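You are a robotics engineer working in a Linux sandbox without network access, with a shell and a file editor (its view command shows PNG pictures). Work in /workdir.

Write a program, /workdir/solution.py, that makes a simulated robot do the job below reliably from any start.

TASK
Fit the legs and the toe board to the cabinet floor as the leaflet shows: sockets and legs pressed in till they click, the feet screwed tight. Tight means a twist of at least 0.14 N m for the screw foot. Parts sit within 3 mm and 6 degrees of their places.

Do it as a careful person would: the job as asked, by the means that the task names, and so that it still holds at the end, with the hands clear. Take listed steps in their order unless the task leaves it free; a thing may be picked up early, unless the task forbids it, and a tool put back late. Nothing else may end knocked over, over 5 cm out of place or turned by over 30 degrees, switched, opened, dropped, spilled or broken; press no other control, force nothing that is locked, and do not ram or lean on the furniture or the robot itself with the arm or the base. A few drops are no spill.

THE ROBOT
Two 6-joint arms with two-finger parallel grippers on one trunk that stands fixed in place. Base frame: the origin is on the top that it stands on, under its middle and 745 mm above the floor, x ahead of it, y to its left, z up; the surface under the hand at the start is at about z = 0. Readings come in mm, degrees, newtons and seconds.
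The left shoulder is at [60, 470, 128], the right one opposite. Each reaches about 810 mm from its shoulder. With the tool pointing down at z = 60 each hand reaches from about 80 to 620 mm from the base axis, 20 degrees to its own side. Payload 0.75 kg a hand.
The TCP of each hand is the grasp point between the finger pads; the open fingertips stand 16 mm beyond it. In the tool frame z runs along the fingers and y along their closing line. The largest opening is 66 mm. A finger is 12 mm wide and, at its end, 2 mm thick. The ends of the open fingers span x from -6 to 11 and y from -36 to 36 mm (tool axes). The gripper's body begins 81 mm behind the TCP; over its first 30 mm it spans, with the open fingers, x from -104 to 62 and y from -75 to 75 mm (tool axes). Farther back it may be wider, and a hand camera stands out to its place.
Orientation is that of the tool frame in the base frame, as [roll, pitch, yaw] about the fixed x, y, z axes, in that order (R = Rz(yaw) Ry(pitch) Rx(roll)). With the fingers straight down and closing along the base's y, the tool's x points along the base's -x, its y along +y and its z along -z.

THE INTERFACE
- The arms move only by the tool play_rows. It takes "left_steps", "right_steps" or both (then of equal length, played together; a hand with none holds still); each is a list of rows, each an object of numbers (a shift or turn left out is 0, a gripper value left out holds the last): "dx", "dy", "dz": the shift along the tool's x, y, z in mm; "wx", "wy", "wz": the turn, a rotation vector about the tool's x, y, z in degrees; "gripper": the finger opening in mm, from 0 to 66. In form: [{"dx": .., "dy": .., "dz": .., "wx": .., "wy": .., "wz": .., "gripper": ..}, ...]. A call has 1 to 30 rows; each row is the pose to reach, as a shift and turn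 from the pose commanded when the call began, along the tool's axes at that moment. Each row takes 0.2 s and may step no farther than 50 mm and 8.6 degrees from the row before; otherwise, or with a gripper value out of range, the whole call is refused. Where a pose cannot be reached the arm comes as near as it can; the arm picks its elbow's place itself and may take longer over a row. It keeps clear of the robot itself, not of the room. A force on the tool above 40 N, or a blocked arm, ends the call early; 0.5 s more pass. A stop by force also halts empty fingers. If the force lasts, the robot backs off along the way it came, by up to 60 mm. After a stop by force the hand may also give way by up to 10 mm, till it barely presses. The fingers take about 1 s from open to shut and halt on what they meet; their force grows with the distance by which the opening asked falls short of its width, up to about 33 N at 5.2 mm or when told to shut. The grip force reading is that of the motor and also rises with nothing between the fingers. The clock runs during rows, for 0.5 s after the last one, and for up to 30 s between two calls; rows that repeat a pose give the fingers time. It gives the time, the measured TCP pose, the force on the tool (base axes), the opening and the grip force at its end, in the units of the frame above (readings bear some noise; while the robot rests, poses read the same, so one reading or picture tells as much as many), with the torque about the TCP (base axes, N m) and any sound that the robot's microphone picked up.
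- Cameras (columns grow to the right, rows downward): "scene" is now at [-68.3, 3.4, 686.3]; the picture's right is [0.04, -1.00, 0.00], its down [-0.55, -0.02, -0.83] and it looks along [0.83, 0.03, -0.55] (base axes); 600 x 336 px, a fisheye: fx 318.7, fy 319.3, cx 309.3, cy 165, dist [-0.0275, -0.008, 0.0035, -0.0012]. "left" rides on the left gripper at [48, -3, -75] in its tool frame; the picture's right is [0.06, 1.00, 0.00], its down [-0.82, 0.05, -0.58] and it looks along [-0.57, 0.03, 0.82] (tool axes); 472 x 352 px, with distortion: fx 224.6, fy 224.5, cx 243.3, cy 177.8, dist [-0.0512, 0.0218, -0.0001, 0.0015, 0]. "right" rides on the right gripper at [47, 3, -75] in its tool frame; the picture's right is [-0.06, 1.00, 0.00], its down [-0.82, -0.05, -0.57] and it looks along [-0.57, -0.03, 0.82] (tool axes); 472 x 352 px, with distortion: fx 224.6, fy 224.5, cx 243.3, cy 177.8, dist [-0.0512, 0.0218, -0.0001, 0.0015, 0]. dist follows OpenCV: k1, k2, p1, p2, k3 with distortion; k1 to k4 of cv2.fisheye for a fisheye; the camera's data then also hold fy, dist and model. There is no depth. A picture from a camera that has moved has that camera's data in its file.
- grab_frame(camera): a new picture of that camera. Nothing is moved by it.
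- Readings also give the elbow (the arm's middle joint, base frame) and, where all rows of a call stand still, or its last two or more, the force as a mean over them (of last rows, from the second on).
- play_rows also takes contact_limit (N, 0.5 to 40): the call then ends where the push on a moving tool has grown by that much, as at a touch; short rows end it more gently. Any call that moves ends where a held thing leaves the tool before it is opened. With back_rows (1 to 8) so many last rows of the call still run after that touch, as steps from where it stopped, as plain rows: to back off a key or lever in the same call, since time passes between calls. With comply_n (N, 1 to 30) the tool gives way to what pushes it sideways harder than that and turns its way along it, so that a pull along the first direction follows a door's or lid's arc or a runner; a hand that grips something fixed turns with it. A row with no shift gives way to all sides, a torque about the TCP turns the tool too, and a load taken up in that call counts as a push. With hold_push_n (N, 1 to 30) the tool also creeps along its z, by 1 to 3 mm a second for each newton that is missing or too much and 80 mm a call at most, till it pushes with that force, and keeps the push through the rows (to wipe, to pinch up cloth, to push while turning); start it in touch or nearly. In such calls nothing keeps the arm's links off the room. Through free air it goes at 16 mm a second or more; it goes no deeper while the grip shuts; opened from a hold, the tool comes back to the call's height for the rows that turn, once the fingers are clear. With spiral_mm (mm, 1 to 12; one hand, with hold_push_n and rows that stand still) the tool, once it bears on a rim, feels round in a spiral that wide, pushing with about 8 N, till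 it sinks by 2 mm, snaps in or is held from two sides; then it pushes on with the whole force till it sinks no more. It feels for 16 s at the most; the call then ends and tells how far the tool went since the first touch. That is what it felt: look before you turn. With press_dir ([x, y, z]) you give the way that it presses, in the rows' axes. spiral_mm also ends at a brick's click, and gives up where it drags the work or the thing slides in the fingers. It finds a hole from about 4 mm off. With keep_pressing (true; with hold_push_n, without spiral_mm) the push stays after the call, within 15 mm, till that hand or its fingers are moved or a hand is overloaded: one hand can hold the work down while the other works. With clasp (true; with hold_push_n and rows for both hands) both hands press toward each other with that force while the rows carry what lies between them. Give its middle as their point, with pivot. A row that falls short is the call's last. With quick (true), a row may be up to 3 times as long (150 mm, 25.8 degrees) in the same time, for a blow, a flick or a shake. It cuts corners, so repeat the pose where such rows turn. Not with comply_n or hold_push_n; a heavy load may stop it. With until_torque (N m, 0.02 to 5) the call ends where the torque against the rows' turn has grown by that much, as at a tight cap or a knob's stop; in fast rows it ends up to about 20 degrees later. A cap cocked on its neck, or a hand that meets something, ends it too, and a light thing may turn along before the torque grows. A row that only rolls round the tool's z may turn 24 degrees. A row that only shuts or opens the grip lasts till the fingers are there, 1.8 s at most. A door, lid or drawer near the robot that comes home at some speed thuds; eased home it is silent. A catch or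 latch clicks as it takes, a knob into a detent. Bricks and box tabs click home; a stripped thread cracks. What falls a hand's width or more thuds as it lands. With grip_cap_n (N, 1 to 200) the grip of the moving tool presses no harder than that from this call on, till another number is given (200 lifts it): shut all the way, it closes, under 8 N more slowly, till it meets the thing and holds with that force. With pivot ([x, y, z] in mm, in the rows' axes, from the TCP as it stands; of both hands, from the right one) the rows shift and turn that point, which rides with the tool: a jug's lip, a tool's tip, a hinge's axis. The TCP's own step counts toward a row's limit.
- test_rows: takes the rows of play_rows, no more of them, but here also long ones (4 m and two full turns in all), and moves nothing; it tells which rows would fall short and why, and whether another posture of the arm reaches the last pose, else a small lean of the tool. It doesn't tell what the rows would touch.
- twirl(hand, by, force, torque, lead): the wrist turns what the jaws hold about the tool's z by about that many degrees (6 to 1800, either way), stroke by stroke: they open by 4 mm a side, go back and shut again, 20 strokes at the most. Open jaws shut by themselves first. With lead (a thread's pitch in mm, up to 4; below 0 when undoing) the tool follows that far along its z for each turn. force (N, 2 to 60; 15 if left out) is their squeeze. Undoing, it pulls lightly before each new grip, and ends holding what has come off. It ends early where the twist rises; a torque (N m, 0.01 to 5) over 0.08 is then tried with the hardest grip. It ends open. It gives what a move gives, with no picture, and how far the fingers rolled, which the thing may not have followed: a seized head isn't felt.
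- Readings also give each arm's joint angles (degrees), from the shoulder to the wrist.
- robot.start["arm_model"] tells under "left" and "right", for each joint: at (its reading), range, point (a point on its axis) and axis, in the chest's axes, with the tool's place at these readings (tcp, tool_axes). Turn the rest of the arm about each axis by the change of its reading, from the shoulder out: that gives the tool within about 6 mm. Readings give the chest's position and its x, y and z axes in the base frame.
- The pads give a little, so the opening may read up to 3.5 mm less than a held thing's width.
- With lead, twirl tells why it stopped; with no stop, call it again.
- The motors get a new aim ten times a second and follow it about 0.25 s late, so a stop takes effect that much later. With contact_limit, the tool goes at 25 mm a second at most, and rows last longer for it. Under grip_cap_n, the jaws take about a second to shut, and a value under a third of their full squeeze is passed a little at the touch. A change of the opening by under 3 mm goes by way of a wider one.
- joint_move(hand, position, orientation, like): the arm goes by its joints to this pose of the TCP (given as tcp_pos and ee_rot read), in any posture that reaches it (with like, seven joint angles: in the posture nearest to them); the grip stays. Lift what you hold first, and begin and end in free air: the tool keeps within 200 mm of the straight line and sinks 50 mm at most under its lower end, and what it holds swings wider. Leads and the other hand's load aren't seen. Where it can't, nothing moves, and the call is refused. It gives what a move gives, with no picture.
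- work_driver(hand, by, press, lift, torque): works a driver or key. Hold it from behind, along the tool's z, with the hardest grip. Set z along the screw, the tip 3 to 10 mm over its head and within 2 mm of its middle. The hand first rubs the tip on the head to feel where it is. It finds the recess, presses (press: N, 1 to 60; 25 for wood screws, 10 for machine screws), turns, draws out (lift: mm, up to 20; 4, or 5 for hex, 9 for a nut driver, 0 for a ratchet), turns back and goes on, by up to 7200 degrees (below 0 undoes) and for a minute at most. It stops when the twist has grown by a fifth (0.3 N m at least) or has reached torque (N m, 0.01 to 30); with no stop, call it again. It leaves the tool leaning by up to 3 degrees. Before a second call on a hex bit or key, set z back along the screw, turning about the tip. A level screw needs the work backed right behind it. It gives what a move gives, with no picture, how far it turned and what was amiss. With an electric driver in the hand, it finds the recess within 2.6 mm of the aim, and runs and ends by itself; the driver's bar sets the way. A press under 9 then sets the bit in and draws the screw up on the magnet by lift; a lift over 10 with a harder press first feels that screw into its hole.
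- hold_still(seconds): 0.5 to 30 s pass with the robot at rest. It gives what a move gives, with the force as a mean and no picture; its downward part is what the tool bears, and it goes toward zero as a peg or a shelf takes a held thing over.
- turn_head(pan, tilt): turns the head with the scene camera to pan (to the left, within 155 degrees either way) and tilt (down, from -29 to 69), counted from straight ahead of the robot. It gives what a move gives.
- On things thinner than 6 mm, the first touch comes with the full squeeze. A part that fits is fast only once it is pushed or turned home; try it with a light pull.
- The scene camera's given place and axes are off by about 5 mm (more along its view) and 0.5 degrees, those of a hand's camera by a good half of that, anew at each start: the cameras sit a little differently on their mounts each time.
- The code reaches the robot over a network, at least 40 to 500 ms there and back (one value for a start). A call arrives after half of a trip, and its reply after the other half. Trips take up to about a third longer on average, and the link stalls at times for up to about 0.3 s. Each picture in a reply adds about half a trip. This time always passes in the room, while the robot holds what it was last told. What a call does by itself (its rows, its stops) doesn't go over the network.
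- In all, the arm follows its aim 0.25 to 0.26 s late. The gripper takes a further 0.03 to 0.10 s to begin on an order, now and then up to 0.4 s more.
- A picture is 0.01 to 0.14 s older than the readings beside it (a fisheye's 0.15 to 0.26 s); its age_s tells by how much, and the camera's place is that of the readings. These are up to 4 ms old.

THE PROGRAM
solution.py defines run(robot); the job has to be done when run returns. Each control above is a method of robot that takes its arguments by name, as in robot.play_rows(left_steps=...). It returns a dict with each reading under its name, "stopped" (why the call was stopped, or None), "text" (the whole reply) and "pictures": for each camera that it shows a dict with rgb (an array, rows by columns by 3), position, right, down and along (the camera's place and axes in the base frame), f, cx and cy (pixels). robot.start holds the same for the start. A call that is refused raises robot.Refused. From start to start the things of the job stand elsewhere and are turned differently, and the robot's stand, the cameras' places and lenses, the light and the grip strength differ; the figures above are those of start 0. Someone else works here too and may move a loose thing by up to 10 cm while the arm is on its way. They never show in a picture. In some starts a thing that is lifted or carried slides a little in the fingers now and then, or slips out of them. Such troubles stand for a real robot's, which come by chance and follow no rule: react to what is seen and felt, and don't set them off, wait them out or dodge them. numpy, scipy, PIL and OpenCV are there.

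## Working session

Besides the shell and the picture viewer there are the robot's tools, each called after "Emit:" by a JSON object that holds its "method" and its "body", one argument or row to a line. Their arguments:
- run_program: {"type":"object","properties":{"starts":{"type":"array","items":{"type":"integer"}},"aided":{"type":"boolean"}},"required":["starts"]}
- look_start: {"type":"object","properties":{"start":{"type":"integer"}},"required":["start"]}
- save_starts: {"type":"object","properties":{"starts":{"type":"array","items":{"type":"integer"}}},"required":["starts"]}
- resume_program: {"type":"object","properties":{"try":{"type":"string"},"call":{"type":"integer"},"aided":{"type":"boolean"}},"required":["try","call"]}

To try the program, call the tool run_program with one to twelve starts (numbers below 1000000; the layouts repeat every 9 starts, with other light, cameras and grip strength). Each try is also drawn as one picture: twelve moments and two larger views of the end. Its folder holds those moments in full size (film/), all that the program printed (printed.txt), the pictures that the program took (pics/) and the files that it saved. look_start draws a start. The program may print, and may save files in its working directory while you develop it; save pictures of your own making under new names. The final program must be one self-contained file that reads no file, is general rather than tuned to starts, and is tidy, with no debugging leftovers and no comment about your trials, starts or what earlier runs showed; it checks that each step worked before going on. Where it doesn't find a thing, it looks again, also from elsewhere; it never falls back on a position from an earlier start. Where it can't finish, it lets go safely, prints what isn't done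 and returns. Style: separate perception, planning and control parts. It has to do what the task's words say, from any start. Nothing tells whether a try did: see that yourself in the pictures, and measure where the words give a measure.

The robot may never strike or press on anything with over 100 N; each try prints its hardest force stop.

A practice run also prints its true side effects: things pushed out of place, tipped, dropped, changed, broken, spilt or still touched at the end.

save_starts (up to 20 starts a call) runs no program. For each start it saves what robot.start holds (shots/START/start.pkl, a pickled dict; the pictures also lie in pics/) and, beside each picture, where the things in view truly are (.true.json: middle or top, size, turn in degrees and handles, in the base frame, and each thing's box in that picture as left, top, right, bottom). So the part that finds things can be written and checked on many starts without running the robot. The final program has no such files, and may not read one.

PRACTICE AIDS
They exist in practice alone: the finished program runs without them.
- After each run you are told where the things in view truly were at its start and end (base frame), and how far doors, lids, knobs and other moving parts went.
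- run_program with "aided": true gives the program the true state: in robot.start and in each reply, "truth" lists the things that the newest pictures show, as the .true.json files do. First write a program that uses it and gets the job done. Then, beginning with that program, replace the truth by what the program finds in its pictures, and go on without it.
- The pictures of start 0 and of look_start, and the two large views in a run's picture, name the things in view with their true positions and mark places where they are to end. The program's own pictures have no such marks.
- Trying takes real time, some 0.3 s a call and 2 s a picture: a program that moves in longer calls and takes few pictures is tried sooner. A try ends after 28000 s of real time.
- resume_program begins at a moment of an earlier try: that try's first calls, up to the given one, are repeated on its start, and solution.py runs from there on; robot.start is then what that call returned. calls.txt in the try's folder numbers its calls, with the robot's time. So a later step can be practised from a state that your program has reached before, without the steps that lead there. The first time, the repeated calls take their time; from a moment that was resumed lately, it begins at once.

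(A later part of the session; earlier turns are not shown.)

```bash
cd /workdir; cat src/a_geom.py src/b_shapes.py src/c_view.py
```

```text
import contextlib
import itertools
import math
import typing

import cv2
import numpy as np
from scipy.spatial.transform import Rotation

# ======================================================================================
# Geometry (mm and radians unless a name says degrees; poses are 4 x 4 matrices)
# ======================================================================================

AHEAD, LEFT, UP = np.eye(3)


class Trouble(Exception):
    """A step did not go as planned."""


def unit(v):
    v = np.asarray(v, float)
    return v / np.maximum(np.linalg.norm(v, axis=-1, keepdims=True), 1e-12)


def rot(v):
    return cv2.Rodrigues(np.asarray(v, float).reshape(3))[0]


def rot_log(R):
    return Rotation.from_matrix(R).as_rotvec()


def rot_z(angle):
    return rot([0, 0, angle])


def pose(p=(0, 0, 0), R=None):
    T = np.eye(4)
    T[:3, 3] = p
    if R is not None:
        T[:3, :3] = R
    return T


def inverse(T):
    return pose(-T[:3, :3].T @ T[:3, 3], T[:3, :3].T)


def apply(T, points):
    return np.asarray(points, float) @ T[:3, :3].T + T[:3, 3]


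def shifted(T, shift):
    return pose(T[:3, 3] + shift, T[:3, :3])


def turned(T, R, about):
    """The pose T turned by R about a point."""
    return pose(about + R @ (T[:3, 3] - about), R @ T[:3, :3])


def nudged(T, twist):
    """The pose T shifted by twist[:3] and turned about its own origin by twist[3:]."""
    return pose(T[:3, 3] + twist[:3], rot(twist[3:]) @ T[:3, :3])


def gap(A, B):
    """The twist that takes B to A."""
    return np.r_[A[:3, 3] - B[:3, 3], rot_log(A[:3, :3] @ B[:3, :3].T)]


def yaw_of(T):
    return math.atan2(T[1, 0], T[0, 0])


def lean_of(T):
    return math.acos(min(1.0, T[2, 2]))


def wrap(angle, period=2 * math.pi):
    return (angle + period / 2) % period - period / 2


def swing(a, b):
    """The shortest turn that takes direction a to direction b."""
    axis = np.cross(unit(a), unit(b))
    return rot(unit(axis) * math.atan2(np.linalg.norm(axis), unit(a) @ unit(b)))


def spread(shift, degrees):
    """Standard deviations of a twist."""
    return np.r_[np.broadcast_to(shift, 3), np.radians(np.broadcast_to(degrees, 3))]


# ======================================================================================
# Perception: solids that can be drawn and matched against pictures
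# ======================================================================================

COLOURS = {
    "birch": (218, 182, 135), "beech": (170, 143, 110), "mat": (124, 104, 82), "bench": (190, 160, 120),
    "black": (62, 60, 60), "cavity": (44, 42, 41), "steel": (128, 126, 131), "brass": (180, 145, 72),
    "pad": (142, 138, 135), "white": (212, 207, 198), "blue": (90, 130, 190), "bore": (105, 75, 48),
    "card": (200, 195, 188),
}


def box_distance(excess):
    return np.linalg.norm(np.maximum(excess, 0), axis=-1) + np.minimum(excess.max(-1), 0)


class Lathe:
    """A solid of revolution about z. The outline is (radius, z, colour of the face that follows), anticlockwise."""

    def __init__(self, outline):
        self.r = np.array([o[0] for o in outline], float)
        self.z = np.array([o[1] for o in outline], float)
        self.normals = unit(np.c_[np.diff(self.z), -np.diff(self.r)])
        self.colour = np.array([COLOURS[o[2]] for o in outline[:-1]], float)
        around = np.linspace(0, 2 * math.pi, 16, endpoint=False)
        self.walls = [(max(r0, r1), z0, z1) for r0, r1, z0, z1 in zip(self.r, self.r[1:], self.z, self.z[1:]) if z1 > z0]
        rims = {(r, z) for r, z0, z1 in self.walls for z in np.linspace(z0, z1, 2 + int((z1 - z0) / 25))}
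        self.skin = np.vstack([np.c_[r * np.cos(around), r * np.sin(around), z + 0 * around] for r, z in sorted(rims)])

    def distance(self, points):
        """Distance of the points from the solid, hollows counted as filled; below zero inside."""
        radius = np.hypot(points[..., 0], points[..., 1])
        return np.min([box_distance(np.stack([radius - r, np.abs(points[..., 2] - (z0 + z1) / 2) - (z1 - z0) / 2], -1))
                       for r, z0, z1 in self.walls], 0)

    def hit(self, eye, rays):
        """Distance along each ray to the solid, and the colour and the normal there."""
        r0, z0, dr, dz = self.r[:-1], self.z[:-1], np.diff(self.r), np.diff(self.z)
        flat = np.abs(dz) < 1e-9
        slope = dr / np.where(flat, 1, dz)
        up = np.where(np.abs(rays[:, 2:]) < 1e-9, 1e-9, rays[:, 2:])
        base = r0 + slope * (eye[2] - z0)
        a = (rays[:, :2] ** 2).sum(1)[:, None] - (slope * up) ** 2
        b = (rays[:, :2] @ eye[:2])[:, None] - base * slope * up
        disc = b * b - a * (eye[:2] @ eye[:2] - base ** 2)
        root = np.sqrt(np.maximum(disc, 0))
        best = np.full(a.shape, np.inf)
        for sign in (1, -1):
            t = (-b + sign * root) / np.where(np.abs(a) < 1e-12, 1e-12, a)
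            along = (eye[2] + t * up - z0) / np.where(flat, 1, dz)
            good = (disc > 0) & (t > 0) & (along >= 0) & (along <= 1) & ~flat
            best = np.where(good & (t < best), t, best)
        t = (z0 - eye[2]) / up
        along = (np.hypot(eye[0] + t * rays[:, :1], eye[1] + t * rays[:, 1:2]) - r0) / np.where(dr == 0, 1, dr)
        best = np.where(flat & (t > 0) & (along >= 0) & (along <= 1), t, best)
        depth, face = best.min(1), best.argmin(1)
        outward = unit(eye[:2] + np.minimum(depth, 1e9)[:, None] * rays[:, :2])
        return depth, self.colour[face], np.c_[outward * self.normals[face, :1], self.normals[face, 1]]

    def edges(self, eye, step):
        """Points and tangents along the rims and the outline seen from the eye; step is the angle between points."""
        points, tangents = [], []
        distance, bearing = math.hypot(eye[0], eye[1]), math.atan2(eye[1], eye[0])
        pitch = step * max(40.0, math.hypot(distance, eye[2] - self.z.mean()))
        for r, z in zip(self.r, self.z):
            if r > 0:
                a = bearing + np.linspace(0, 2 * math.pi, int(np.clip(6.3 * r / pitch, 14, 60)), endpoint=False)
                points.append(np.c_[r * np.cos(a), r * np.sin(a), np.full(len(a), z)])
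                tangents.append(np.c_[-np.sin(a), np.cos(a), 0 * a])
        for r0, r1, z0, z1 in zip(self.r, self.r[1:], self.z, self.z[1:]):
            count = int(abs(z1 - z0) / pitch)
            cosine = (r0 + (r1 - r0) / (z1 - z0) * (eye[2] - z0)) / max(distance, 1e-6) if count else 1
            if abs(cosine) < 1:
                for a in (bearing + math.acos(cosine), bearing - math.acos(cosine)):
                    ends = np.array([[r * math.cos(a), r * math.sin(a), z] for r, z in ((r0, z0), (r1, z1))])
                    share = (np.arange(count)[:, None] + 0.5) / count
                    points.append(ends[0] + share * (ends[1] - ends[0]))
                    tangents.append(np.tile(unit(ends[1] - ends[0]), (count, 1)))
        return np.vstack(points), np.vstack(tangents)


class Block:
    """A box between two corners."""

    def __init__(self, low, high, colour):
        self.low, self.high = np.minimum(low, high).astype(float), np.maximum(low, high).astype(float)
        self.colour = np.array(COLOURS[colour], float)
        self.corners = np.array(list(itertools.product(*zip(self.low, self.high))))
        self.skin = np.array(list(itertools.product(*(np.linspace(a, b, 2 + int((b - a) / 25)) for a, b in zip(self.low, self.high)))))

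    def distance(self, points):
        return box_distance(np.maximum(self.low - points, points - self.high))

    def hit(self, eye, rays):
        rays = np.where(np.abs(rays) < 1e-9, 1e-9, rays)
        a, b = (self.low - eye) / rays, (self.high - eye) / rays
        enter = np.minimum(a, b)
        near, far = enter.max(1), np.maximum(a, b).min(1)
        normals = -np.sign(rays) * np.eye(3)[enter.argmax(1)]
        return np.where((near <= far) & (near > 0), near, np.inf), np.broadcast_to(self.colour, rays.shape), normals

    def edges(self, eye, step):
        points, tangents = [], []
        for i, j in itertools.combinations(range(8), 2):
            if i ^ j in (1, 2, 4):
                line = line_points(self.corners[i], self.corners[j], eye, step)
                points.append(line)
                tangents.append(np.tile(unit(self.corners[j] - self.corners[i]), (len(line), 1)))
        return np.vstack(points), np.vstack(tangents)


def line_points(a, b, eye, step):
    """Points between a and b that lie evenly apart as seen from the eye."""
    share = np.linspace(0, 1, 25)
    seen = unit(a + share[:, None] * (b - a) - eye)
    arc = np.r_[0, np.cumsum(np.linalg.norm(np.diff(seen, axis=0), axis=1))]
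    count = int(arc[-1] / step + 0.3)
    return a + np.interp((np.arange(count) + 0.5) / max(count, 1) * arc[-1], arc, share)[:, None] * (b - a)


class Placed:
    """A solid that is shifted and turned."""

    def __init__(self, solid, p, R=None):
        self.solid, self.T, self.back = solid, pose(p, R), inverse(pose(p, R))
        self.skin = apply(self.T, solid.skin)

    def distance(self, points):
        return self.solid.distance(apply(self.back, points))

    def hit(self, eye, rays):
        depth, colour, normals = self.solid.hit(apply(self.back, eye), rays @ self.T[:3, :3])
        return depth, colour, normals @ self.back[:3, :3]

    def edges(self, eye, step):
        points, tangents = self.solid.edges(apply(self.back, eye), step)
        return apply(self.T, points), tangents @ self.back[:3, :3]


class Shape:
    """The solids of a thing, in its own frame."""

    def __init__(self, *solids):
        self.solids, self.skin = solids, np.vstack([solid.skin for solid in solids])
        self.low, self.high = self.skin.min(0), self.skin.max(0)
        self.middle, self.reach = (self.low + self.high) / 2, np.linalg.norm(self.high - self.low) / 2


class Thing:
    """A shape at a pose. doubt holds the pose's standard deviations, support how much of it a picture last showed."""

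    def __init__(self, kind, shape, T, doubt=None):
        self.kind, self.shape, self.T, self.support = kind, shape, T, 0.0
        self.doubt = np.zeros(6) if doubt is None else doubt

    @property
    def p(self):
        return self.T[:3, 3]

    @property
    def middle(self):
        return apply(self.T, self.shape.middle)

    @property
    def skin(self):
        return apply(self.T, self.shape.skin)

    def distance(self, points):
        own = apply(inverse(self.T), points)
        return np.min([solid.distance(own) for solid in self.shape.solids], 0)


def cast(things, eye, rays):
    """Distance, colour under light from above, and index of the thing that each ray meets first."""
    depth, colour, index = np.full(len(rays), np.inf), np.zeros((len(rays), 3)), np.full(len(rays), -1)
    for number, thing in enumerate(things):
        to_middle = thing.middle - eye
        near = np.flatnonzero(to_middle @ to_middle - np.maximum(rays @ to_middle, 0) ** 2 < thing.shape.reach ** 2)
        if len(near):
            own_eye, own_rays = apply(inverse(thing.T), eye), rays[near] @ thing.T[:3, :3]
            for solid in thing.shape.solids:
                t, paint, normals = solid.hit(own_eye, own_rays)
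                first = t < depth[near]
                depth[near[first]], index[near[first]] = t[first], number
                colour[near[first]] = paint[first] * (0.74 + 0.26 * normals[first] @ thing.T[2, :3, None])
    return depth, colour, index


# ======================================================================================
# Perception: pictures, and fitting poses to the edges in them
# ======================================================================================

VIVID = 2.0 * np.eye(3) - 1.0 / 3  # counts hue double against brightness, which shade changes more


class View:
    """A picture with its lens. T is the camera's pose; mask marks the pixels that the own fingers hide."""

    def __init__(self, picture):
        self.rgb = cv2.GaussianBlur(np.asarray(picture["rgb"], np.float32), (0, 0), 0.6)
        self.height, self.width = self.rgb.shape[:2]
        self.K = np.array([[picture["f"], 0, picture["cx"] - 0.5], [0, picture["fy"], picture["cy"] - 0.5], [0, 0, 1.0]])
        self.dist = np.array(picture["dist"], float)
        self.fisheye = picture["model"] == "fisheye"
        axes = np.array([picture["right"], picture["down"], picture["along"]], float).T
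        self.T = pose(picture["position"], Rotation.from_matrix(axes).as_matrix())
        self.mask = np.zeros((self.height, self.width), bool)

    def pixels(self, local):
        """Pixels of points given in the camera's frame; those behind it land outside the picture."""
        xy = local[..., :2] / np.maximum(local[..., 2:], 1e-3)
        r2, d = np.minimum((xy ** 2).sum(-1), 6.0), self.dist
        if self.fisheye:
            r = np.sqrt(r2) + 1e-9
            a = np.arctan(r)
            xy = xy * (a * (1 + d[0] * a ** 2 + d[1] * a ** 4 + d[2] * a ** 6 + d[3] * a ** 8) / r)[..., None]
        else:
            x, y = np.clip(xy[..., 0], -3, 3), np.clip(xy[..., 1], -3, 3)
            skew = np.stack([2 * d[2] * x * y + d[3] * (r2 + 2 * x * x), d[2] * (r2 + 2 * y * y) + 2 * d[3] * x * y], -1)
            xy = xy * (1 + d[0] * r2 + d[1] * r2 ** 2 + d[4] * r2 ** 3)[..., None] + skew
        return np.clip(xy * np.diag(self.K)[:2] + self.K[:2, 2], -1e4, 1e4)

    def project(self, points):
        return self.pixels(apply(inverse(self.T), points))

    def rays(self, uv):
        undistort = cv2.fisheye.undistortPoints if self.fisheye else cv2.undistortPoints
        xy = undistort(np.asarray(uv, float).reshape(-1, 1, 2), self.K, self.dist).reshape(-1, 2)
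        return unit(np.c_[xy, np.ones(len(xy))]) @ self.T[:3, :3].T

    def on_plane(self, uv, z):
        rays = self.rays(uv)
        return self.T[:3, 3] + rays * ((z - self.T[2, 3]) / rays[:, 2:])

    def shows(self, uv, margin=3):
        u, v = uv[..., 0], uv[..., 1]
        inside = (u >= margin) & (v >= margin) & (u <= self.width - 1 - margin) & (v <= self.height - 1 - margin)
        return inside & ~self.mask[np.where(inside, v + 0.5, 0).astype(int), np.where(inside, u + 0.5, 0).astype(int)]

    def hide(self, middles, radii):
        """Masks what lies behind some balls."""
        mask = self.mask.astype(np.uint8)
        sizes = 1.15 * self.K[0, 0] * radii / np.maximum(np.linalg.norm(middles - self.T[:3, 3], axis=1), radii)
        for uv, size in zip(self.project(middles), sizes):
            cv2.circle(mask, tuple(uv.round().astype(int).tolist()), int(size + 3), 1, -1)
        self.mask = mask > 0

    def sample(self, uv):
        """Colours at an array of pixels of any shape."""
        flat = np.asarray(uv, np.float32).reshape(-1, 2)
        grid = np.resize(flat, (len(flat) // 1024 + 1, 1024, 2))
        colours = cv2.remap(self.rgb, grid[..., 0], grid[..., 1], cv2.INTER_LINEAR, borderMode=cv2.BORDER_REPLICATE)
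        return colours.reshape(-1, 3)[:len(flat)].reshape(uv.shape[:-1] + (3,))


class Edges:
    """Points on the visible edges of things, with the change of colour that is expected across each."""

    SPACING = 4.5

    def __init__(self, view, things, wanted=None):
        eye, step = view.T[:3, 3], self.SPACING / view.K[0, 0]
        local, tangents, owner = [np.zeros((0, 3))], [np.zeros((0, 3))], [np.zeros(0, int)]
        for number, thing in enumerate(things):
            if thing.kind != "backdrop" and (wanted is None or thing in wanted):
                own_eye = apply(inverse(thing.T), eye)
                for solid in thing.shape.solids:
                    p, t = solid.edges(own_eye, step)
                    local.append(p), tangents.append(t), owner.append(np.full(len(p), number))
        self.things = things
        self.local, self.tangent, self.owner = np.vstack(local), np.vstack(tangents), np.concatenate(owner)
        self.contrast = np.zeros((len(self.owner), 3))
        self.keep(view.shows(view.project(self.points())))
        if len(self.owner):
            offset = self.points() - eye
            self.keep(cast(things, eye, unit(offset))[0] > np.linalg.norm(offset, axis=1) - 0.7)
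        if len(self.owner):
            uv, normal = self.in_picture(view)
            sides = []
            for side in (1.2, -1.2):
                _, colour, index = cast(things, eye, view.rays(uv + side * normal))
                sides.append(np.where(index[:, None] < 0, np.nan, colour))
            dark = np.fmin(sides[0].max(1), sides[1].max(1)) < 60
            room = np.where(dark[:, None], 130.0, np.fmin(*sides))
            self.contrast = np.nan_to_num(np.where(np.isnan(sides[0]), room, sides[0])
                                          - np.where(np.isnan(sides[1]), room, sides[1])) @ VIVID
            self.keep(np.linalg.norm(self.contrast, axis=1) > 35)

    def keep(self, chosen):
        self.local, self.tangent = self.local[chosen], self.tangent[chosen]
        self.owner, self.contrast = self.owner[chosen], self.contrast[chosen]

    def points(self, local=None):
        poses = np.array([thing.T for thing in self.things])[self.owner]
        return np.einsum("nij,nj->ni", poses[:, :3, :3], self.local if local is None else local) + poses[:, :3, 3]

    def in_picture(self, view):
        """The points' pixels, and unit normals to the edges there."""
        uv = view.project(self.points())
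        along = unit(view.project(self.points(self.local + 0.05 * self.tangent)) - uv)
        return uv, np.c_[-along[:, 1], along[:, 0]]

    def strength(self, view, uv, normal, chosen=slice(None)):
        """How well the picture's change of colour at uv (... x points x 2) agrees with the expected one, 0 to 1."""
        change = (view.sample(uv + normal) - view.sample(uv - normal)) @ VIVID
        size = np.linalg.norm(self.contrast[chosen], axis=1)
        agree = np.maximum((change * self.contrast[chosen]).sum(-1) / size, 0)
        agree *= (agree / (np.linalg.norm(change, axis=-1) + 1e-6)) ** 2
        return agree / (agree + 8 + 0.15 * size) * view.shows(uv, 1)

    def seek(self, view, reach):
        """For each point the offset along its normal to the likeliest edge within reach, and a weight for it."""
        uv, normal = self.in_picture(view)
        offsets = np.arange(-reach - 1, reach + 1.01, 0.5)
        s = self.strength(view, uv + offsets[:, None, None] * normal, normal)
        peak = (s[1:-1] >= s[:-2]) & (s[1:-1] > s[2:]) & (s[:-2] > 0) & (s[2:] > 0)
        best = (peak * s[1:-1] * np.exp(-0.5 * (offsets[1:-1, None] / (0.8 * reach + 0.5)) ** 2)).argmax(0)
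        n = np.arange(len(uv))
        before, top, after = s[best, n], s[best + 1, n], s[best + 2, n]
        fine = 0.25 * (before - after) / np.minimum(before - 2 * top + after, -1e-6)
        weight = peak[best, n] * np.clip((top - 0.15) / 0.35, 0, 1)
        return uv, normal, offsets[best + 1] + np.clip(fine, -0.5, 0.5), weight


class Fit:
    """Moves the camera and the free things, each within its doubt, till the model's edges lie on the picture's."""

    PIXEL_NOISE = 1.6

    def __init__(self, view, things, camera_cov=None, free=(), wanted=None, pivot=None):
        self.view, self.things, self.free, self.wanted = view, things, list(free), wanted
        self.pivot = view.T[:3, 3].copy() if pivot is None else pivot
        self.rig = inverse(pose(self.pivot)) @ view.T
        self.priors = [pose(self.pivot)] + [thing.T for thing in self.free]
        self.cov = np.diag(np.concatenate([np.zeros(6)] + [thing.doubt ** 2 for thing in self.free]) + 1e-12)
        if camera_cov is not None:
            self.cov[:6, :6] += camera_cov
        self.prior_info = np.linalg.inv(self.cov)
        self.info = np.zeros_like(self.cov)
        self.state = np.zeros(len(self.cov))
        self.edges, self.matched = None, None

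    def put(self, state):
        self.state = state
        self.view.T = nudged(self.priors[0], state[:6]) @ self.rig
        for k, thing in enumerate(self.free, 1):
            thing.T = nudged(self.priors[k], state[6 * k:6 * k + 6])

    def slopes(self, uv, normal):
        """How far each edge point moves along its normal for a change of each unknown."""
        points = self.edges.points()
        push = np.stack([((self.view.project(points + 0.02 * axis) - uv) * normal).sum(1) / 0.02 for axis in np.eye(3)], 1)
        J = np.zeros((len(uv), len(self.state)))
        J[:, :6] = -np.c_[push, np.cross(points - self.pivot - self.state[:3], push)]
        for k, thing in enumerate(self.free, 1):
            own = self.edges.owner == self.things.index(thing)
            J[own, 6 * k:6 * k + 6] = np.c_[push[own], np.cross(points[own] - thing.p, push[own])]
        return J

    def refine(self, reaches):
        for reach in reaches:
            uv, normal, offset, weight = self.edges.seek(self.view, reach)
            J, change, scale = self.slopes(uv, normal), np.zeros(len(self.state)), 0.45 + 0.22 * reach
            for scale in (2.5 * scale, 1.5 * scale, scale, scale):
                w = weight / (1 + ((offset - J @ change) / scale) ** 2) ** 2 / max(self.PIXEL_NOISE, 1.5 * scale) ** 2
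                self.info = J.T @ (J * w[:, None])
                change = np.linalg.solve(self.info + self.prior_info, J.T @ (w * offset) - self.prior_info @ self.state)
            self.matched = weight * (np.abs(offset - J @ change) < 1.1)
            self.put(self.state + change)

    def scout(self, count):
        """The best of many states drawn within the doubts, best first."""
        uv, normal = self.edges.in_picture(self.view)
        chosen = np.linspace(0, len(uv) - 1, min(len(uv), 220)).astype(int)
        J = self.slopes(uv, normal)[chosen]
        offsets = np.arange(-60.0, 61.0)
        table = self.edges.strength(self.view, uv[chosen] + offsets[:, None, None] * normal[chosen], normal[chosen], chosen)
        table = cv2.GaussianBlur(cv2.dilate(table.astype(np.float32), np.ones((3, 1))), (1, 0), sigmaX=1, sigmaY=1.5)
        random, root = np.random.default_rng(0), np.linalg.cholesky(self.cov)
        draws = random.normal(size=(count, len(root))) * random.uniform(0.3, 1.3, (count, 1))
        for width in (0.35, 0.2, 0.1, 0.05):
            moves = np.clip(draws @ root.T @ J.T + 60.5, 0, 120).astype(int)
            score = table[moves, np.arange(len(chosen))].mean(1) - 0.002 * (draws ** 2).sum(1)
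            best = draws[np.argsort(-score)[:count // 25]]
            draws = np.repeat(best, 25, 0) + random.normal(size=(25 * len(best), len(root))) * width
        picks = [best[0]]
        for draw in best[1:]:
            if len(picks) < 3 and all(np.abs(J @ root @ (draw - pick)).mean() > 2 for pick in picks):
                picks.append(draw)
        return [self.state + root @ pick for pick in picks]

    def solve(self, draws=0):
        self.edges = Edges(self.view, self.things, self.wanted)
        self.matched = np.zeros(len(self.edges.owner))
        if len(self.matched) < 8:
            return self
        first, results = self.edges, []
        for start in [self.state] + (self.scout(draws) if draws else []):
            self.put(start)
            self.edges = first
            self.refine((6, 4, 3))
            results.append((self.matched.mean() - 0.002 * self.state @ self.prior_info @ self.state, self.state))
        self.put(max(results, key=lambda result: result[0])[1])
        self.edges = Edges(self.view, self.things, self.wanted)
        self.matched = np.zeros(len(self.edges.owner))
        if len(self.matched) >= 8:
            self.refine((3, 2, 1.5))
            self.cov = np.linalg.inv(self.info + self.prior_info)
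        return self

    def found(self, thing=None):
        """For each expected edge point, of one thing or of all, how surely it was found."""
        return self.matched if thing is None else self.matched[self.edges.owner == self.things.index(thing)]

    def support(self, thing=None):
        """The share of the expected edge points that were found, counting less where they are few."""
        return self.found(thing).sum() / (len(self.found(thing)) + 10)
```

```bash
cd /workdir; cat src/d_kit.py src/e_search.py
```

```text
# ======================================================================================
# Perception: the shapes of the kit, of its jig and of the fingers
# ======================================================================================

SOCKET_HEIGHT, SOCKET_FLOOR, PEG = 26.0, 4.0, 11.0
LEG_HEIGHT, HEAD, STEM = 67.5, 14.2, 19.0
RING, CHANNEL_X, CHANNEL_FLOOR, CHANNEL_LIP, CHANNEL_DROP = 12.0, -44.0, -23.0, 6.0, 26.0
BOARD_LENGTH, BOARD_HEIGHT, PANEL_THICKNESS = 301.5, 80.0, 18.0

# The origin of a part lies on its axis, in the face that it rests on once it is fitted.
SHAPES = {
    "socket": Shape(Lathe([(0, -PEG, "black"), (6.8, -PEG, "black"), (6.8, 0, "black"), (25.9, 0, "black"),
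                           (25.9, 3.3, "black"), (21, 4, "black"), (21, SOCKET_HEIGHT, "black"),
                           (17.2, SOCKET_HEIGHT, "cavity"), (17.2, SOCKET_FLOOR, "cavity"), (0, SOCKET_FLOOR, "cavity")])),
    "leg": Shape(Lathe([(0, 0, "steel"), (16, 0, "steel"), (16, 60.2, "brass"), (16, LEG_HEIGHT, "brass"),
                        (12.3, LEG_HEIGHT, "cavity"), (12.3, 30, "cavity"), (0, 30, "cavity")])),
    "foot": Shape(Lathe([(0, -STEM, "black"), (10.5, -STEM, "black"), (10.5, 0, "black"), (23.6, 0, "black"),
                         (23.6, 11.5, "black"), (22.2, 13.8, "black"), (16, HEAD, "pad"), (0, HEAD, "pad")])),
    "clip": Shape(Lathe([(16.7, 0, "white"), (21.5, 0, "white"), (21.5, RING, "white"), (16.7, RING, "white"),
                         (16.7, 0, "white")]),
                  Block((-34, -8, 0), (-19, 8, RING), "white"),
                  Block((-37.5, -15, -CHANNEL_DROP), (-34, 15, RING), "white"),
                  Block((-53.1, -15, -CHANNEL_DROP), (-50.6, 15, CHANNEL_LIP), "white"),
                  Block((-50.6, -15, -CHANNEL_DROP), (-37.5, 15, CHANNEL_FLOOR), "white")),
    "board": Shape(Block((-6, -BOARD_LENGTH / 2, 0), (6, BOARD_LENGTH / 2, BOARD_HEIGHT), "white")),
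    "easel": Shape(Block((-96, -210, 0), (96, 210, 2), "card"),
                   Placed(Block((-2, -210, 4), (2, 210, 305), "white"), (96, 0, 0), rot([0, -0.514, 0]))),
}

# The panel's origin is the middle of its top; its -x side bears the blue label.
HOLES = [(-45.0, 105.0), (-45.0, -105.0), (85.0, 105.0), (85.0, -105.0)]
LABEL_X, LABEL_LENGTH = -111.0, 200.0
MAT_TOP, BENCH_TOP = -PANEL_THICKNESS, -30.0
PANEL = Shape(Block((-125, -152.5, MAT_TOP), (125, 152.5, 0), "birch"),
              Block((LABEL_X - 9, -LABEL_LENGTH / 2, 0), (LABEL_X + 9, LABEL_LENGTH / 2, 0.05), "blue"),
              Block((-125.01, -152.5, MAT_TOP), (-125, 152.5, 0), "white"),
              *[Placed(Lathe([(7.4, 0, "bore"), (7.4, 0.05, "bore"), (0, 0.05, "bore")]), (x, y, 0)) for x, y in HOLES])
POST = Lathe([(19.5, MAT_TOP, "beech"), (19.5, 8, "beech"), (15.5, 8, "beech"), (15.5, 13, "beech"), (0, 13, "beech")])
JIG = {
    "mat": Shape(Block((-166, -399.5, BENCH_TOP), (167, 399.5, MAT_TOP), "mat")),
    "stops": Shape(*[Block((x * 134, y * 153, MAT_TOP), (x * 91, y * 163, -8), "beech") for x in (-1, 1) for y in (-1, 1)],
                   *[Block((-134, y * 153, MAT_TOP), (-125.7, y * 118, -8), "beech") for y in (-1, 1)]),
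    "tray": Shape(Block((0, -335, MAT_TOP), (145, -190, -5), "beech")),
    "rack": Shape(Block((-140, 268, MAT_TOP), (140, 308, 2), "beech")),
    "posts": Shape(Placed(POST, (-65, -220, 0)), Placed(POST, (-65, -305, 0))),
    "holders": Shape(*[Block((x * 122, 365 + y * 6.5, MAT_TOP), (x * 98, 365 + y * 16, -4), "beech")
                       for x in (-1, 1) for y in (-1, 1)]),
    "backdrop": Shape(Block((-450, -650, BENCH_TOP - 20), (210, 530, BENCH_TOP), "bench")),
}

# One finger as the hand camera sees it, in tool axes with y counted from the pad. Its first four sides are true edges.
FINGER = np.array([(-19.8, 5.15, -34.4), (-1.5, 0, 16), (8.4, 0, 16), (8.4, 2.1, 16), (16, 18.3, -21.4), (22, 22, -34),
                   (26, 30, -40), (26, 70, -40), (-40, 70, -70), (-32, 7, -70)])


def finger_lines(opening, sides, count=12):
    """Points along the first sides of both fingers' outlines, in tool axes, and the sides' directions."""
    ends = FINGER + [0, opening / 2, 0]
    runs = (np.roll(ends, -1, 0) - ends)[sides]
    points = ends[sides, None] + (np.arange(count)[:, None] + 0.5) / count * runs[:, None]
    runs = np.broadcast_to(unit(runs)[:, None], points.shape)
    return [(points.reshape(-1, 3) * [1, y, 1], runs.reshape(-1, 3) * [y, 1, y]) for y in (1, -1)]


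def mask_fingers(view, mount, opening):
    mask = np.zeros(view.mask.shape, np.uint8)
    for points, _ in finger_lines(opening, slice(None)):
        cv2.fillPoly(mask, [np.round(view.pixels(apply(inverse(mount), points))).astype(np.int32)], 1)
    view.mask = cv2.dilate(mask, np.ones((7, 7), np.uint8)) > 0


def fit_mount(views, mount):
    """The hand camera's pose on the tool, from the fingers' edges in (view, opening) pairs."""
    prior, state = np.diag(spread(3.0, 0.3) ** -2), np.zeros(6)
    for reach in (24, 16, 10, 6, 3, 2):
        rows, misses, offsets = [], [], np.arange(-reach, reach + 0.1, 0.25)
        for view, opening in views:
            points, runs = map(np.vstack, zip(*finger_lines(opening, [0, 1, 3])))
            def project(p, twist=state):
                return view.pixels(apply(inverse(nudged(mount, twist)), p))
            uv = project(points)
            along = unit(project(points + 0.05 * runs) - uv)
            normal = np.c_[along[:, 1], -along[:, 0]]
            inner, outer = (view.sample(uv + (offsets[:, None, None] + d) * normal).mean(-1) for d in (-1, 1))
            rise = (outer - inner) * (inner < 130)
            good = (rise.max(0) > 14) & (rise.argmax(0) % (len(offsets) - 1) > 0)
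            rows.append(np.stack([((project(points, state + d) - uv) * normal).sum(1) / 1e-4 for d in 1e-4 * np.eye(6)], 1)[good])
            misses.append(offsets[rise.argmax(0)][good])
        J, miss, change = np.vstack(rows), np.concatenate(misses), np.zeros(6)
        for scale in (reach, reach / 2, reach / 4, reach / 4):
            weight = 0.5 / (1 + ((miss - J @ change) / scale) ** 2) ** 2
            change = np.linalg.solve(J.T @ (J * weight[:, None]) + prior, J.T @ (weight * miss) - prior @ state)
        state = state + change
    return nudged(mount, state)


# ======================================================================================
# Perception: finding the panel, and parts whose place is not known
# ======================================================================================

ROUND = ("socket", "leg", "foot")
SEEN = 0.33  # the share of its edges that a thing must show

# How a part can rest on a flat top, as (pitch, roll) in degrees; it is supplied in the first way.
RESTS = {
    "socket": [(0, 0), (30, 0), (102, 0), (180, 0)],
    "leg": [(0, 0), (90, 0), (180, 0)],
    "foot": [(0, 0), (55, 0), (90, 0), (180, 0)],
    "clip": [(25, 0), (180, 0), (-90, 0), (0, 90), (0, -90)],
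    "board": [(0, 0), (90, 0)],
    "easel": [(0, 0)],
}
# The turns from the jig's axes, in degrees, that are tried for things that are not round. The easel faces the jig.
YAWS = {"board": range(0, 180, 10), "easel": range(-40, 41, 10)}
# What holds a part upright in the jig, and the height of the part's origin over its top.
NESTS = {"socket": ("tray", 0.0), "foot": ("rack", 2.0), "clip": ("posts", -5.0)}


def jig_at(T):
    return [Thing("panel", PANEL, T)] + [Thing(name, shape, T) for name, shape in JIG.items()]


def attitude(rest, yaw=0.0):
    return Rotation.from_euler("xyz", [math.radians(rest[1]), math.radians(rest[0]), yaw]).as_matrix()


def stand_height(kind, R):
    """The height of the origin of a part that rests on a flat top, turned by R."""
    return -(SHAPES[kind].skin @ R[2]).min()


def on_end(kind, T):
    """Whether a part at T looks the same however it is turned about the vertical."""
    return kind in ROUND and abs(T[2, 2]) > 0.99


def resting_doubt(kind, T, shift):
    """The doubt of a part that rests on something at T."""
    return spread((shift, shift, 0.4), (0, 0, 0 if on_end(kind, T) else 5))


def tops_under(jig, xy):
    """Height of the jig or bench at these places, and the number of the thing that is met there."""
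    eye = np.r_[xy.mean(0), 1e6]
    rays = unit(np.c_[xy, np.zeros(len(xy))] - eye)
    depth, _, index = cast(jig, eye, rays)
    return eye[2] + rays[:, 2] * depth, index


def find_panel(view):
    """The panel's pose, level on the bench, from its blue label and the edges round it. The view is aligned to it."""
    warmth = tones(view.rgb)[..., 0]
    blue = (warmth < np.median(warmth) - 4.2) & ~view.mask
    tape = cv2.morphologyEx(blue.astype(np.uint8), cv2.MORPH_CLOSE, np.ones((5, 15)))
    count, patches = cv2.connectedComponents(tape)
    stated, fits = view.T, []
    for number in range(1, count):
        view.T = stated
        spots = view.on_plane(np.argwhere(patches == number)[:, ::-1], -BENCH_TOP)[:, :2]
        middle, size, angle = cv2.minAreaRect(spots.astype(np.float32))
        if abs(max(size) - LABEL_LENGTH) < 50 and min(size) < 50:
            for yaw in np.radians(angle + 90 * (size[0] > size[1]) + np.array([0, 180])):
                view.T = stated
                T = pose((*middle, -BENCH_TOP), rot_z(yaw)) @ pose((-LABEL_X, 0, 0))
                loose = np.diag(spread((8, 10, 4), (0.7, 0.7, 2.5)) ** 2)
                fit = Fit(view, jig_at(T), loose, pivot=np.r_[middle, -BENCH_TOP]).solve(3000)
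                fits.append((fit.support(), inverse(view.T) @ T))
    support, seen = max(fits, key=lambda fit: fit[0], default=(0, None))
    view.T = stated
    if support < 0.5:
        return None
    T = stated @ seen
    T = pose(view.on_plane(view.project(T[None, :3, 3]), -BENCH_TOP)[0], rot_z(yaw_of(T)))
    view.T = T @ inverse(seen)
    return T


def refit(view, things, thing, starts=()):
    """Fits a thing to the edges in a well placed view, from its pose and from other starts."""
    before, others, trials = thing.T, [other for other in things if other is not thing], []
    for start in (before, *starts):
        thing.T = start
        fit = Fit(view, others + [thing], free=[thing], wanted=[thing]).solve(2000)
        trials.append(((fit.found() - SEEN).sum(), fit.support(), thing.T))
    _, thing.support, T = max(trials, key=lambda trial: trial[0])
    thing.T = T if thing.support > SEEN else before


def second_opinion(fit, thing, doubt, starts):
    """Unless a fit leaves no question about a thing, tries it more widely and keeps what is clearly better."""
    thing.support = fit.support(thing)
    if thing.support < 0.75:
        other = Thing(thing.kind, thing.shape, thing.T, doubt)
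        refit(fit.view, [known for known in fit.things if known is not thing], other, starts)
        if other.support > thing.support + 0.08:
            thing.T, thing.support = other.T, other.support


def tones(rgb):
    """Warmth and lightness of colours, each in units of what the light may change."""
    level = np.log(rgb + 10.0)
    return np.stack([(level[..., 0] - level[..., 2]) / 0.13, level.mean(-1) / 0.4], -1)


class Finder:
    """Tries parts in all their resting poses where a picture is greyer or lighter than the drawing of the known things."""

    def __init__(self, view, jig, known):
        self.view, self.jig, self.things, self.eye = view, jig, jig + known, view.T[:3, 3]
        self.stride = 1 if view.fisheye else 2
        u, v = np.meshgrid(np.arange(0, view.width, self.stride), np.arange(0, view.height, self.stride))
        self.rays, self.size = view.rays(np.stack([u, v], -1)), u.shape
        picture = view.rgb[v, u].reshape(-1, 3)
        self.depth, colour, _ = cast(self.things, self.eye, self.rays)
        self.usable = np.isfinite(self.depth) & ~view.mask[v, u].ravel()
        self.trust = np.c_[np.clip((256 - picture.max(1)) / 12, 0.25, 1), np.ones(len(picture))]
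        self.seen, drawn = tones(picture), tones(colour)
        if self.usable.any():
            self.seen -= np.median((self.seen - drawn)[self.usable], 0)
        self.misfit = self.loss(slice(None), drawn)
        odd = ((drawn - self.seen)[:, 0] * self.trust[:, 0] > 1.3) | ((self.seen - drawn)[:, 1] > 1.3)
        self.odd = cv2.blur((odd & self.usable).reshape(self.size).astype(np.float32), (7, 7)).ravel() > 0.25

    def loss(self, cells, expected):
        return np.log1p((((self.seen[cells] - expected) * self.trust[cells]) ** 2).sum(-1))

    def cells(self, points):
        uv = self.view.project(points)
        inside = self.view.shows(uv, self.stride)
        u, v = np.moveaxis(np.where(inside[..., None], uv / self.stride + 0.5, 0).astype(int), -1, 0)
        return v * self.size[1] + u, inside

    def rate(self, kind, R, places):
        """How much better the picture is explained by a part at each of some close places: in all, and by area."""
        thing = Thing(kind, SHAPES[kind], pose(places.mean(0), R))
        toward = thing.middle - self.eye
        across = unit(np.cross(toward, self.view.T[:3, 0]))
        grid = np.linspace(-1, 1, 24) * thing.shape.reach
        rays = unit(toward + grid[:, None, None] * across + grid[:, None] * unit(np.cross(toward, across))).reshape(-1, 3)
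        depth, colour, index = cast([thing], self.eye, rays)
        blur = 1.2 * np.linalg.norm(toward) / self.view.K[0, 0] / (grid[1] - grid[0])
        mixed = cv2.GaussianBlur(np.c_[colour, index == 0].reshape(24, 24, 4), (0, 0), blur).reshape(-1, 4)[index == 0]
        points = (self.eye + rays[index == 0] * depth[index == 0, None] - thing.p) + places[:, None]
        cells, inside = self.cells(points)
        shown = inside & self.usable[cells] & (self.depth[cells] > np.linalg.norm(points - self.eye, axis=-1) - 2)
        gain = ((self.misfit[cells] - self.loss(cells, tones(mixed[:, :3] / mixed[:, 3:]))) * shown).sum(1)
        return gain * (grid[1] - grid[0]) ** 2, gain / max(points.shape[1], 1)

    def polished(self, kind, T):
        """The best pose near T."""
        around = np.array(list(itertools.product((-1, 0, 1), (-1, 0, 1), (0,)))) * SHAPES[kind].reach
        for share in (0.07, 0.04, 0.02, 0.01):
            trials = []
            for turn in (0,) if on_end(kind, T) else (-1.5 * share, 0, 1.5 * share):
                U = turned(T, rot_z(turn), apply(T, SHAPES[kind].middle))
                places = U[:3, 3] + share * around
                trials += zip(self.rate(kind, U[:3, :3], places)[0], (pose(p, U[:3, :3]) for p in places))
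            T = max(trials, key=lambda trial: trial[0])[1]
        return T

    def guesses(self, kind, rests, area):
        """The best poses of a kind of part in each tile of the area, which is (low x and y, high x and y)."""
        shape, found = SHAPES[kind], {}
        xy = np.stack(np.meshgrid(*(np.arange(a, b, shape.reach / 8) for a, b in zip(*area))), -1).reshape(-1, 2)
        tops, under = tops_under(self.jig, xy)
        names = np.array([thing.kind for thing in self.jig] + ["floor"])[under]
        nest, nested = NESTS.get(kind, ("", 0.0))
        flat = np.isin(names, ("panel", "mat", "tray", "rack", "backdrop"))
        ways = [(rest, flat, stand_height(kind, attitude(rest))) for rest in rests] + [((0, 0), names == nest, nested)]
        for rest, allowed, height in ways:
            for yaw in [0] if on_end(kind, attitude(rest)) else YAWS.get(kind, range(0, 360, 20)):
                R = attitude(rest, yaw_of(self.jig[0].T) + math.radians(yaw))
                places = np.c_[xy, tops + height][allowed]
                cells, inside = self.cells(places + R @ shape.middle)
                places = places[inside & self.odd[cells]]
                tiles = np.round(places / [1.6 * shape.reach, 1.6 * shape.reach, 6]) @ [1, 1e3, 1e6]
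                for tile in np.unique(tiles):
                    gain = self.rate(kind, R, places[tiles == tile])[0]
                    p = places[tiles == tile][gain.argmax()]
                    key = (rest, *np.round(p / (0.8 * shape.reach)))
                    if gain.max() > found.get(key, (0,))[0]:
                        found[key] = (gain.max(), pose(p, R))
        return [T for _, T in sorted(found.values(), key=lambda guess: -guess[0])]

    def rating(self, kind, T):
        return tuple(value[0] for value in self.rate(kind, T[:3, :3], T[None, :3, 3]))

    def merit(self, thing):
        return self.rating(thing.kind, thing.T)[0] * (1 + thing.support)

    def sharpened(self, kind, T):
        """The part at about T with its edges fitted, end for end if that explains the picture better."""
        shape = SHAPES[kind]
        starts = [T] if on_end(kind, T) or kind in YAWS else [T, turned(T, rot_z(math.pi), apply(T, shape.middle))]
        trials = [Thing(kind, shape, U, resting_doubt(kind, T, max(4, shape.reach / 7))) for U in (T, *starts)]
        for thing in trials[1:]:
            refit(self.view, self.things, thing)
        return max(trials, key=self.merit)

    def confirmed(self, things):
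        """Takes in and gives those of the things that the picture does not speak against."""
        kept = [thing for thing in things if self.rating(thing.kind, thing.T)[1] > -0.1]
        for thing in kept:
            self.take(thing)
        return kept

    def take(self, thing):
        """Adds a thing to the known ones."""
        depth, colour, _ = cast([thing], self.eye, self.rays)
        cells = np.flatnonzero(depth < self.depth)
        self.depth[cells] = depth[cells]
        self.misfit[cells] = np.minimum(self.misfit[cells], self.loss(cells, tones(colour[cells])))
        self.things.append(thing)

    def find(self, wanted, area, seats=None):
        """Up to so many things of each wanted kind that stand as supplied.

        With seats, which are (kind, pose) pairs, also things that sit in one of these or have fallen over.
        """
        guesses, found = [(kind, T) for kind, T in seats or () if kind in wanted], []
        for kind, count in wanted.items():
            rests = RESTS[kind] if seats is not None else [] if kind in NESTS else RESTS[kind][:1]
            guesses += [(kind, self.polished(kind, T)) for T in self.guesses(kind, rests, area)[:8 + 4 * count]]
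        queue = [self.sharpened(kind, T) for kind, T in guesses if self.rating(kind, T)[1] > 0.1]
        while queue:
            thing = max(queue, key=self.merit)
            queue.remove(thing)
            if self.rating(thing.kind, thing.T)[1] > 0.15:
                found.append(thing)
                self.take(thing)
                full = sum(other.kind == thing.kind for other in found) == wanted[thing.kind]
                queue = [other for other in queue
                         if not (full and other.kind == thing.kind) and thing.distance(other.skin).min() > -8]
        return found
```

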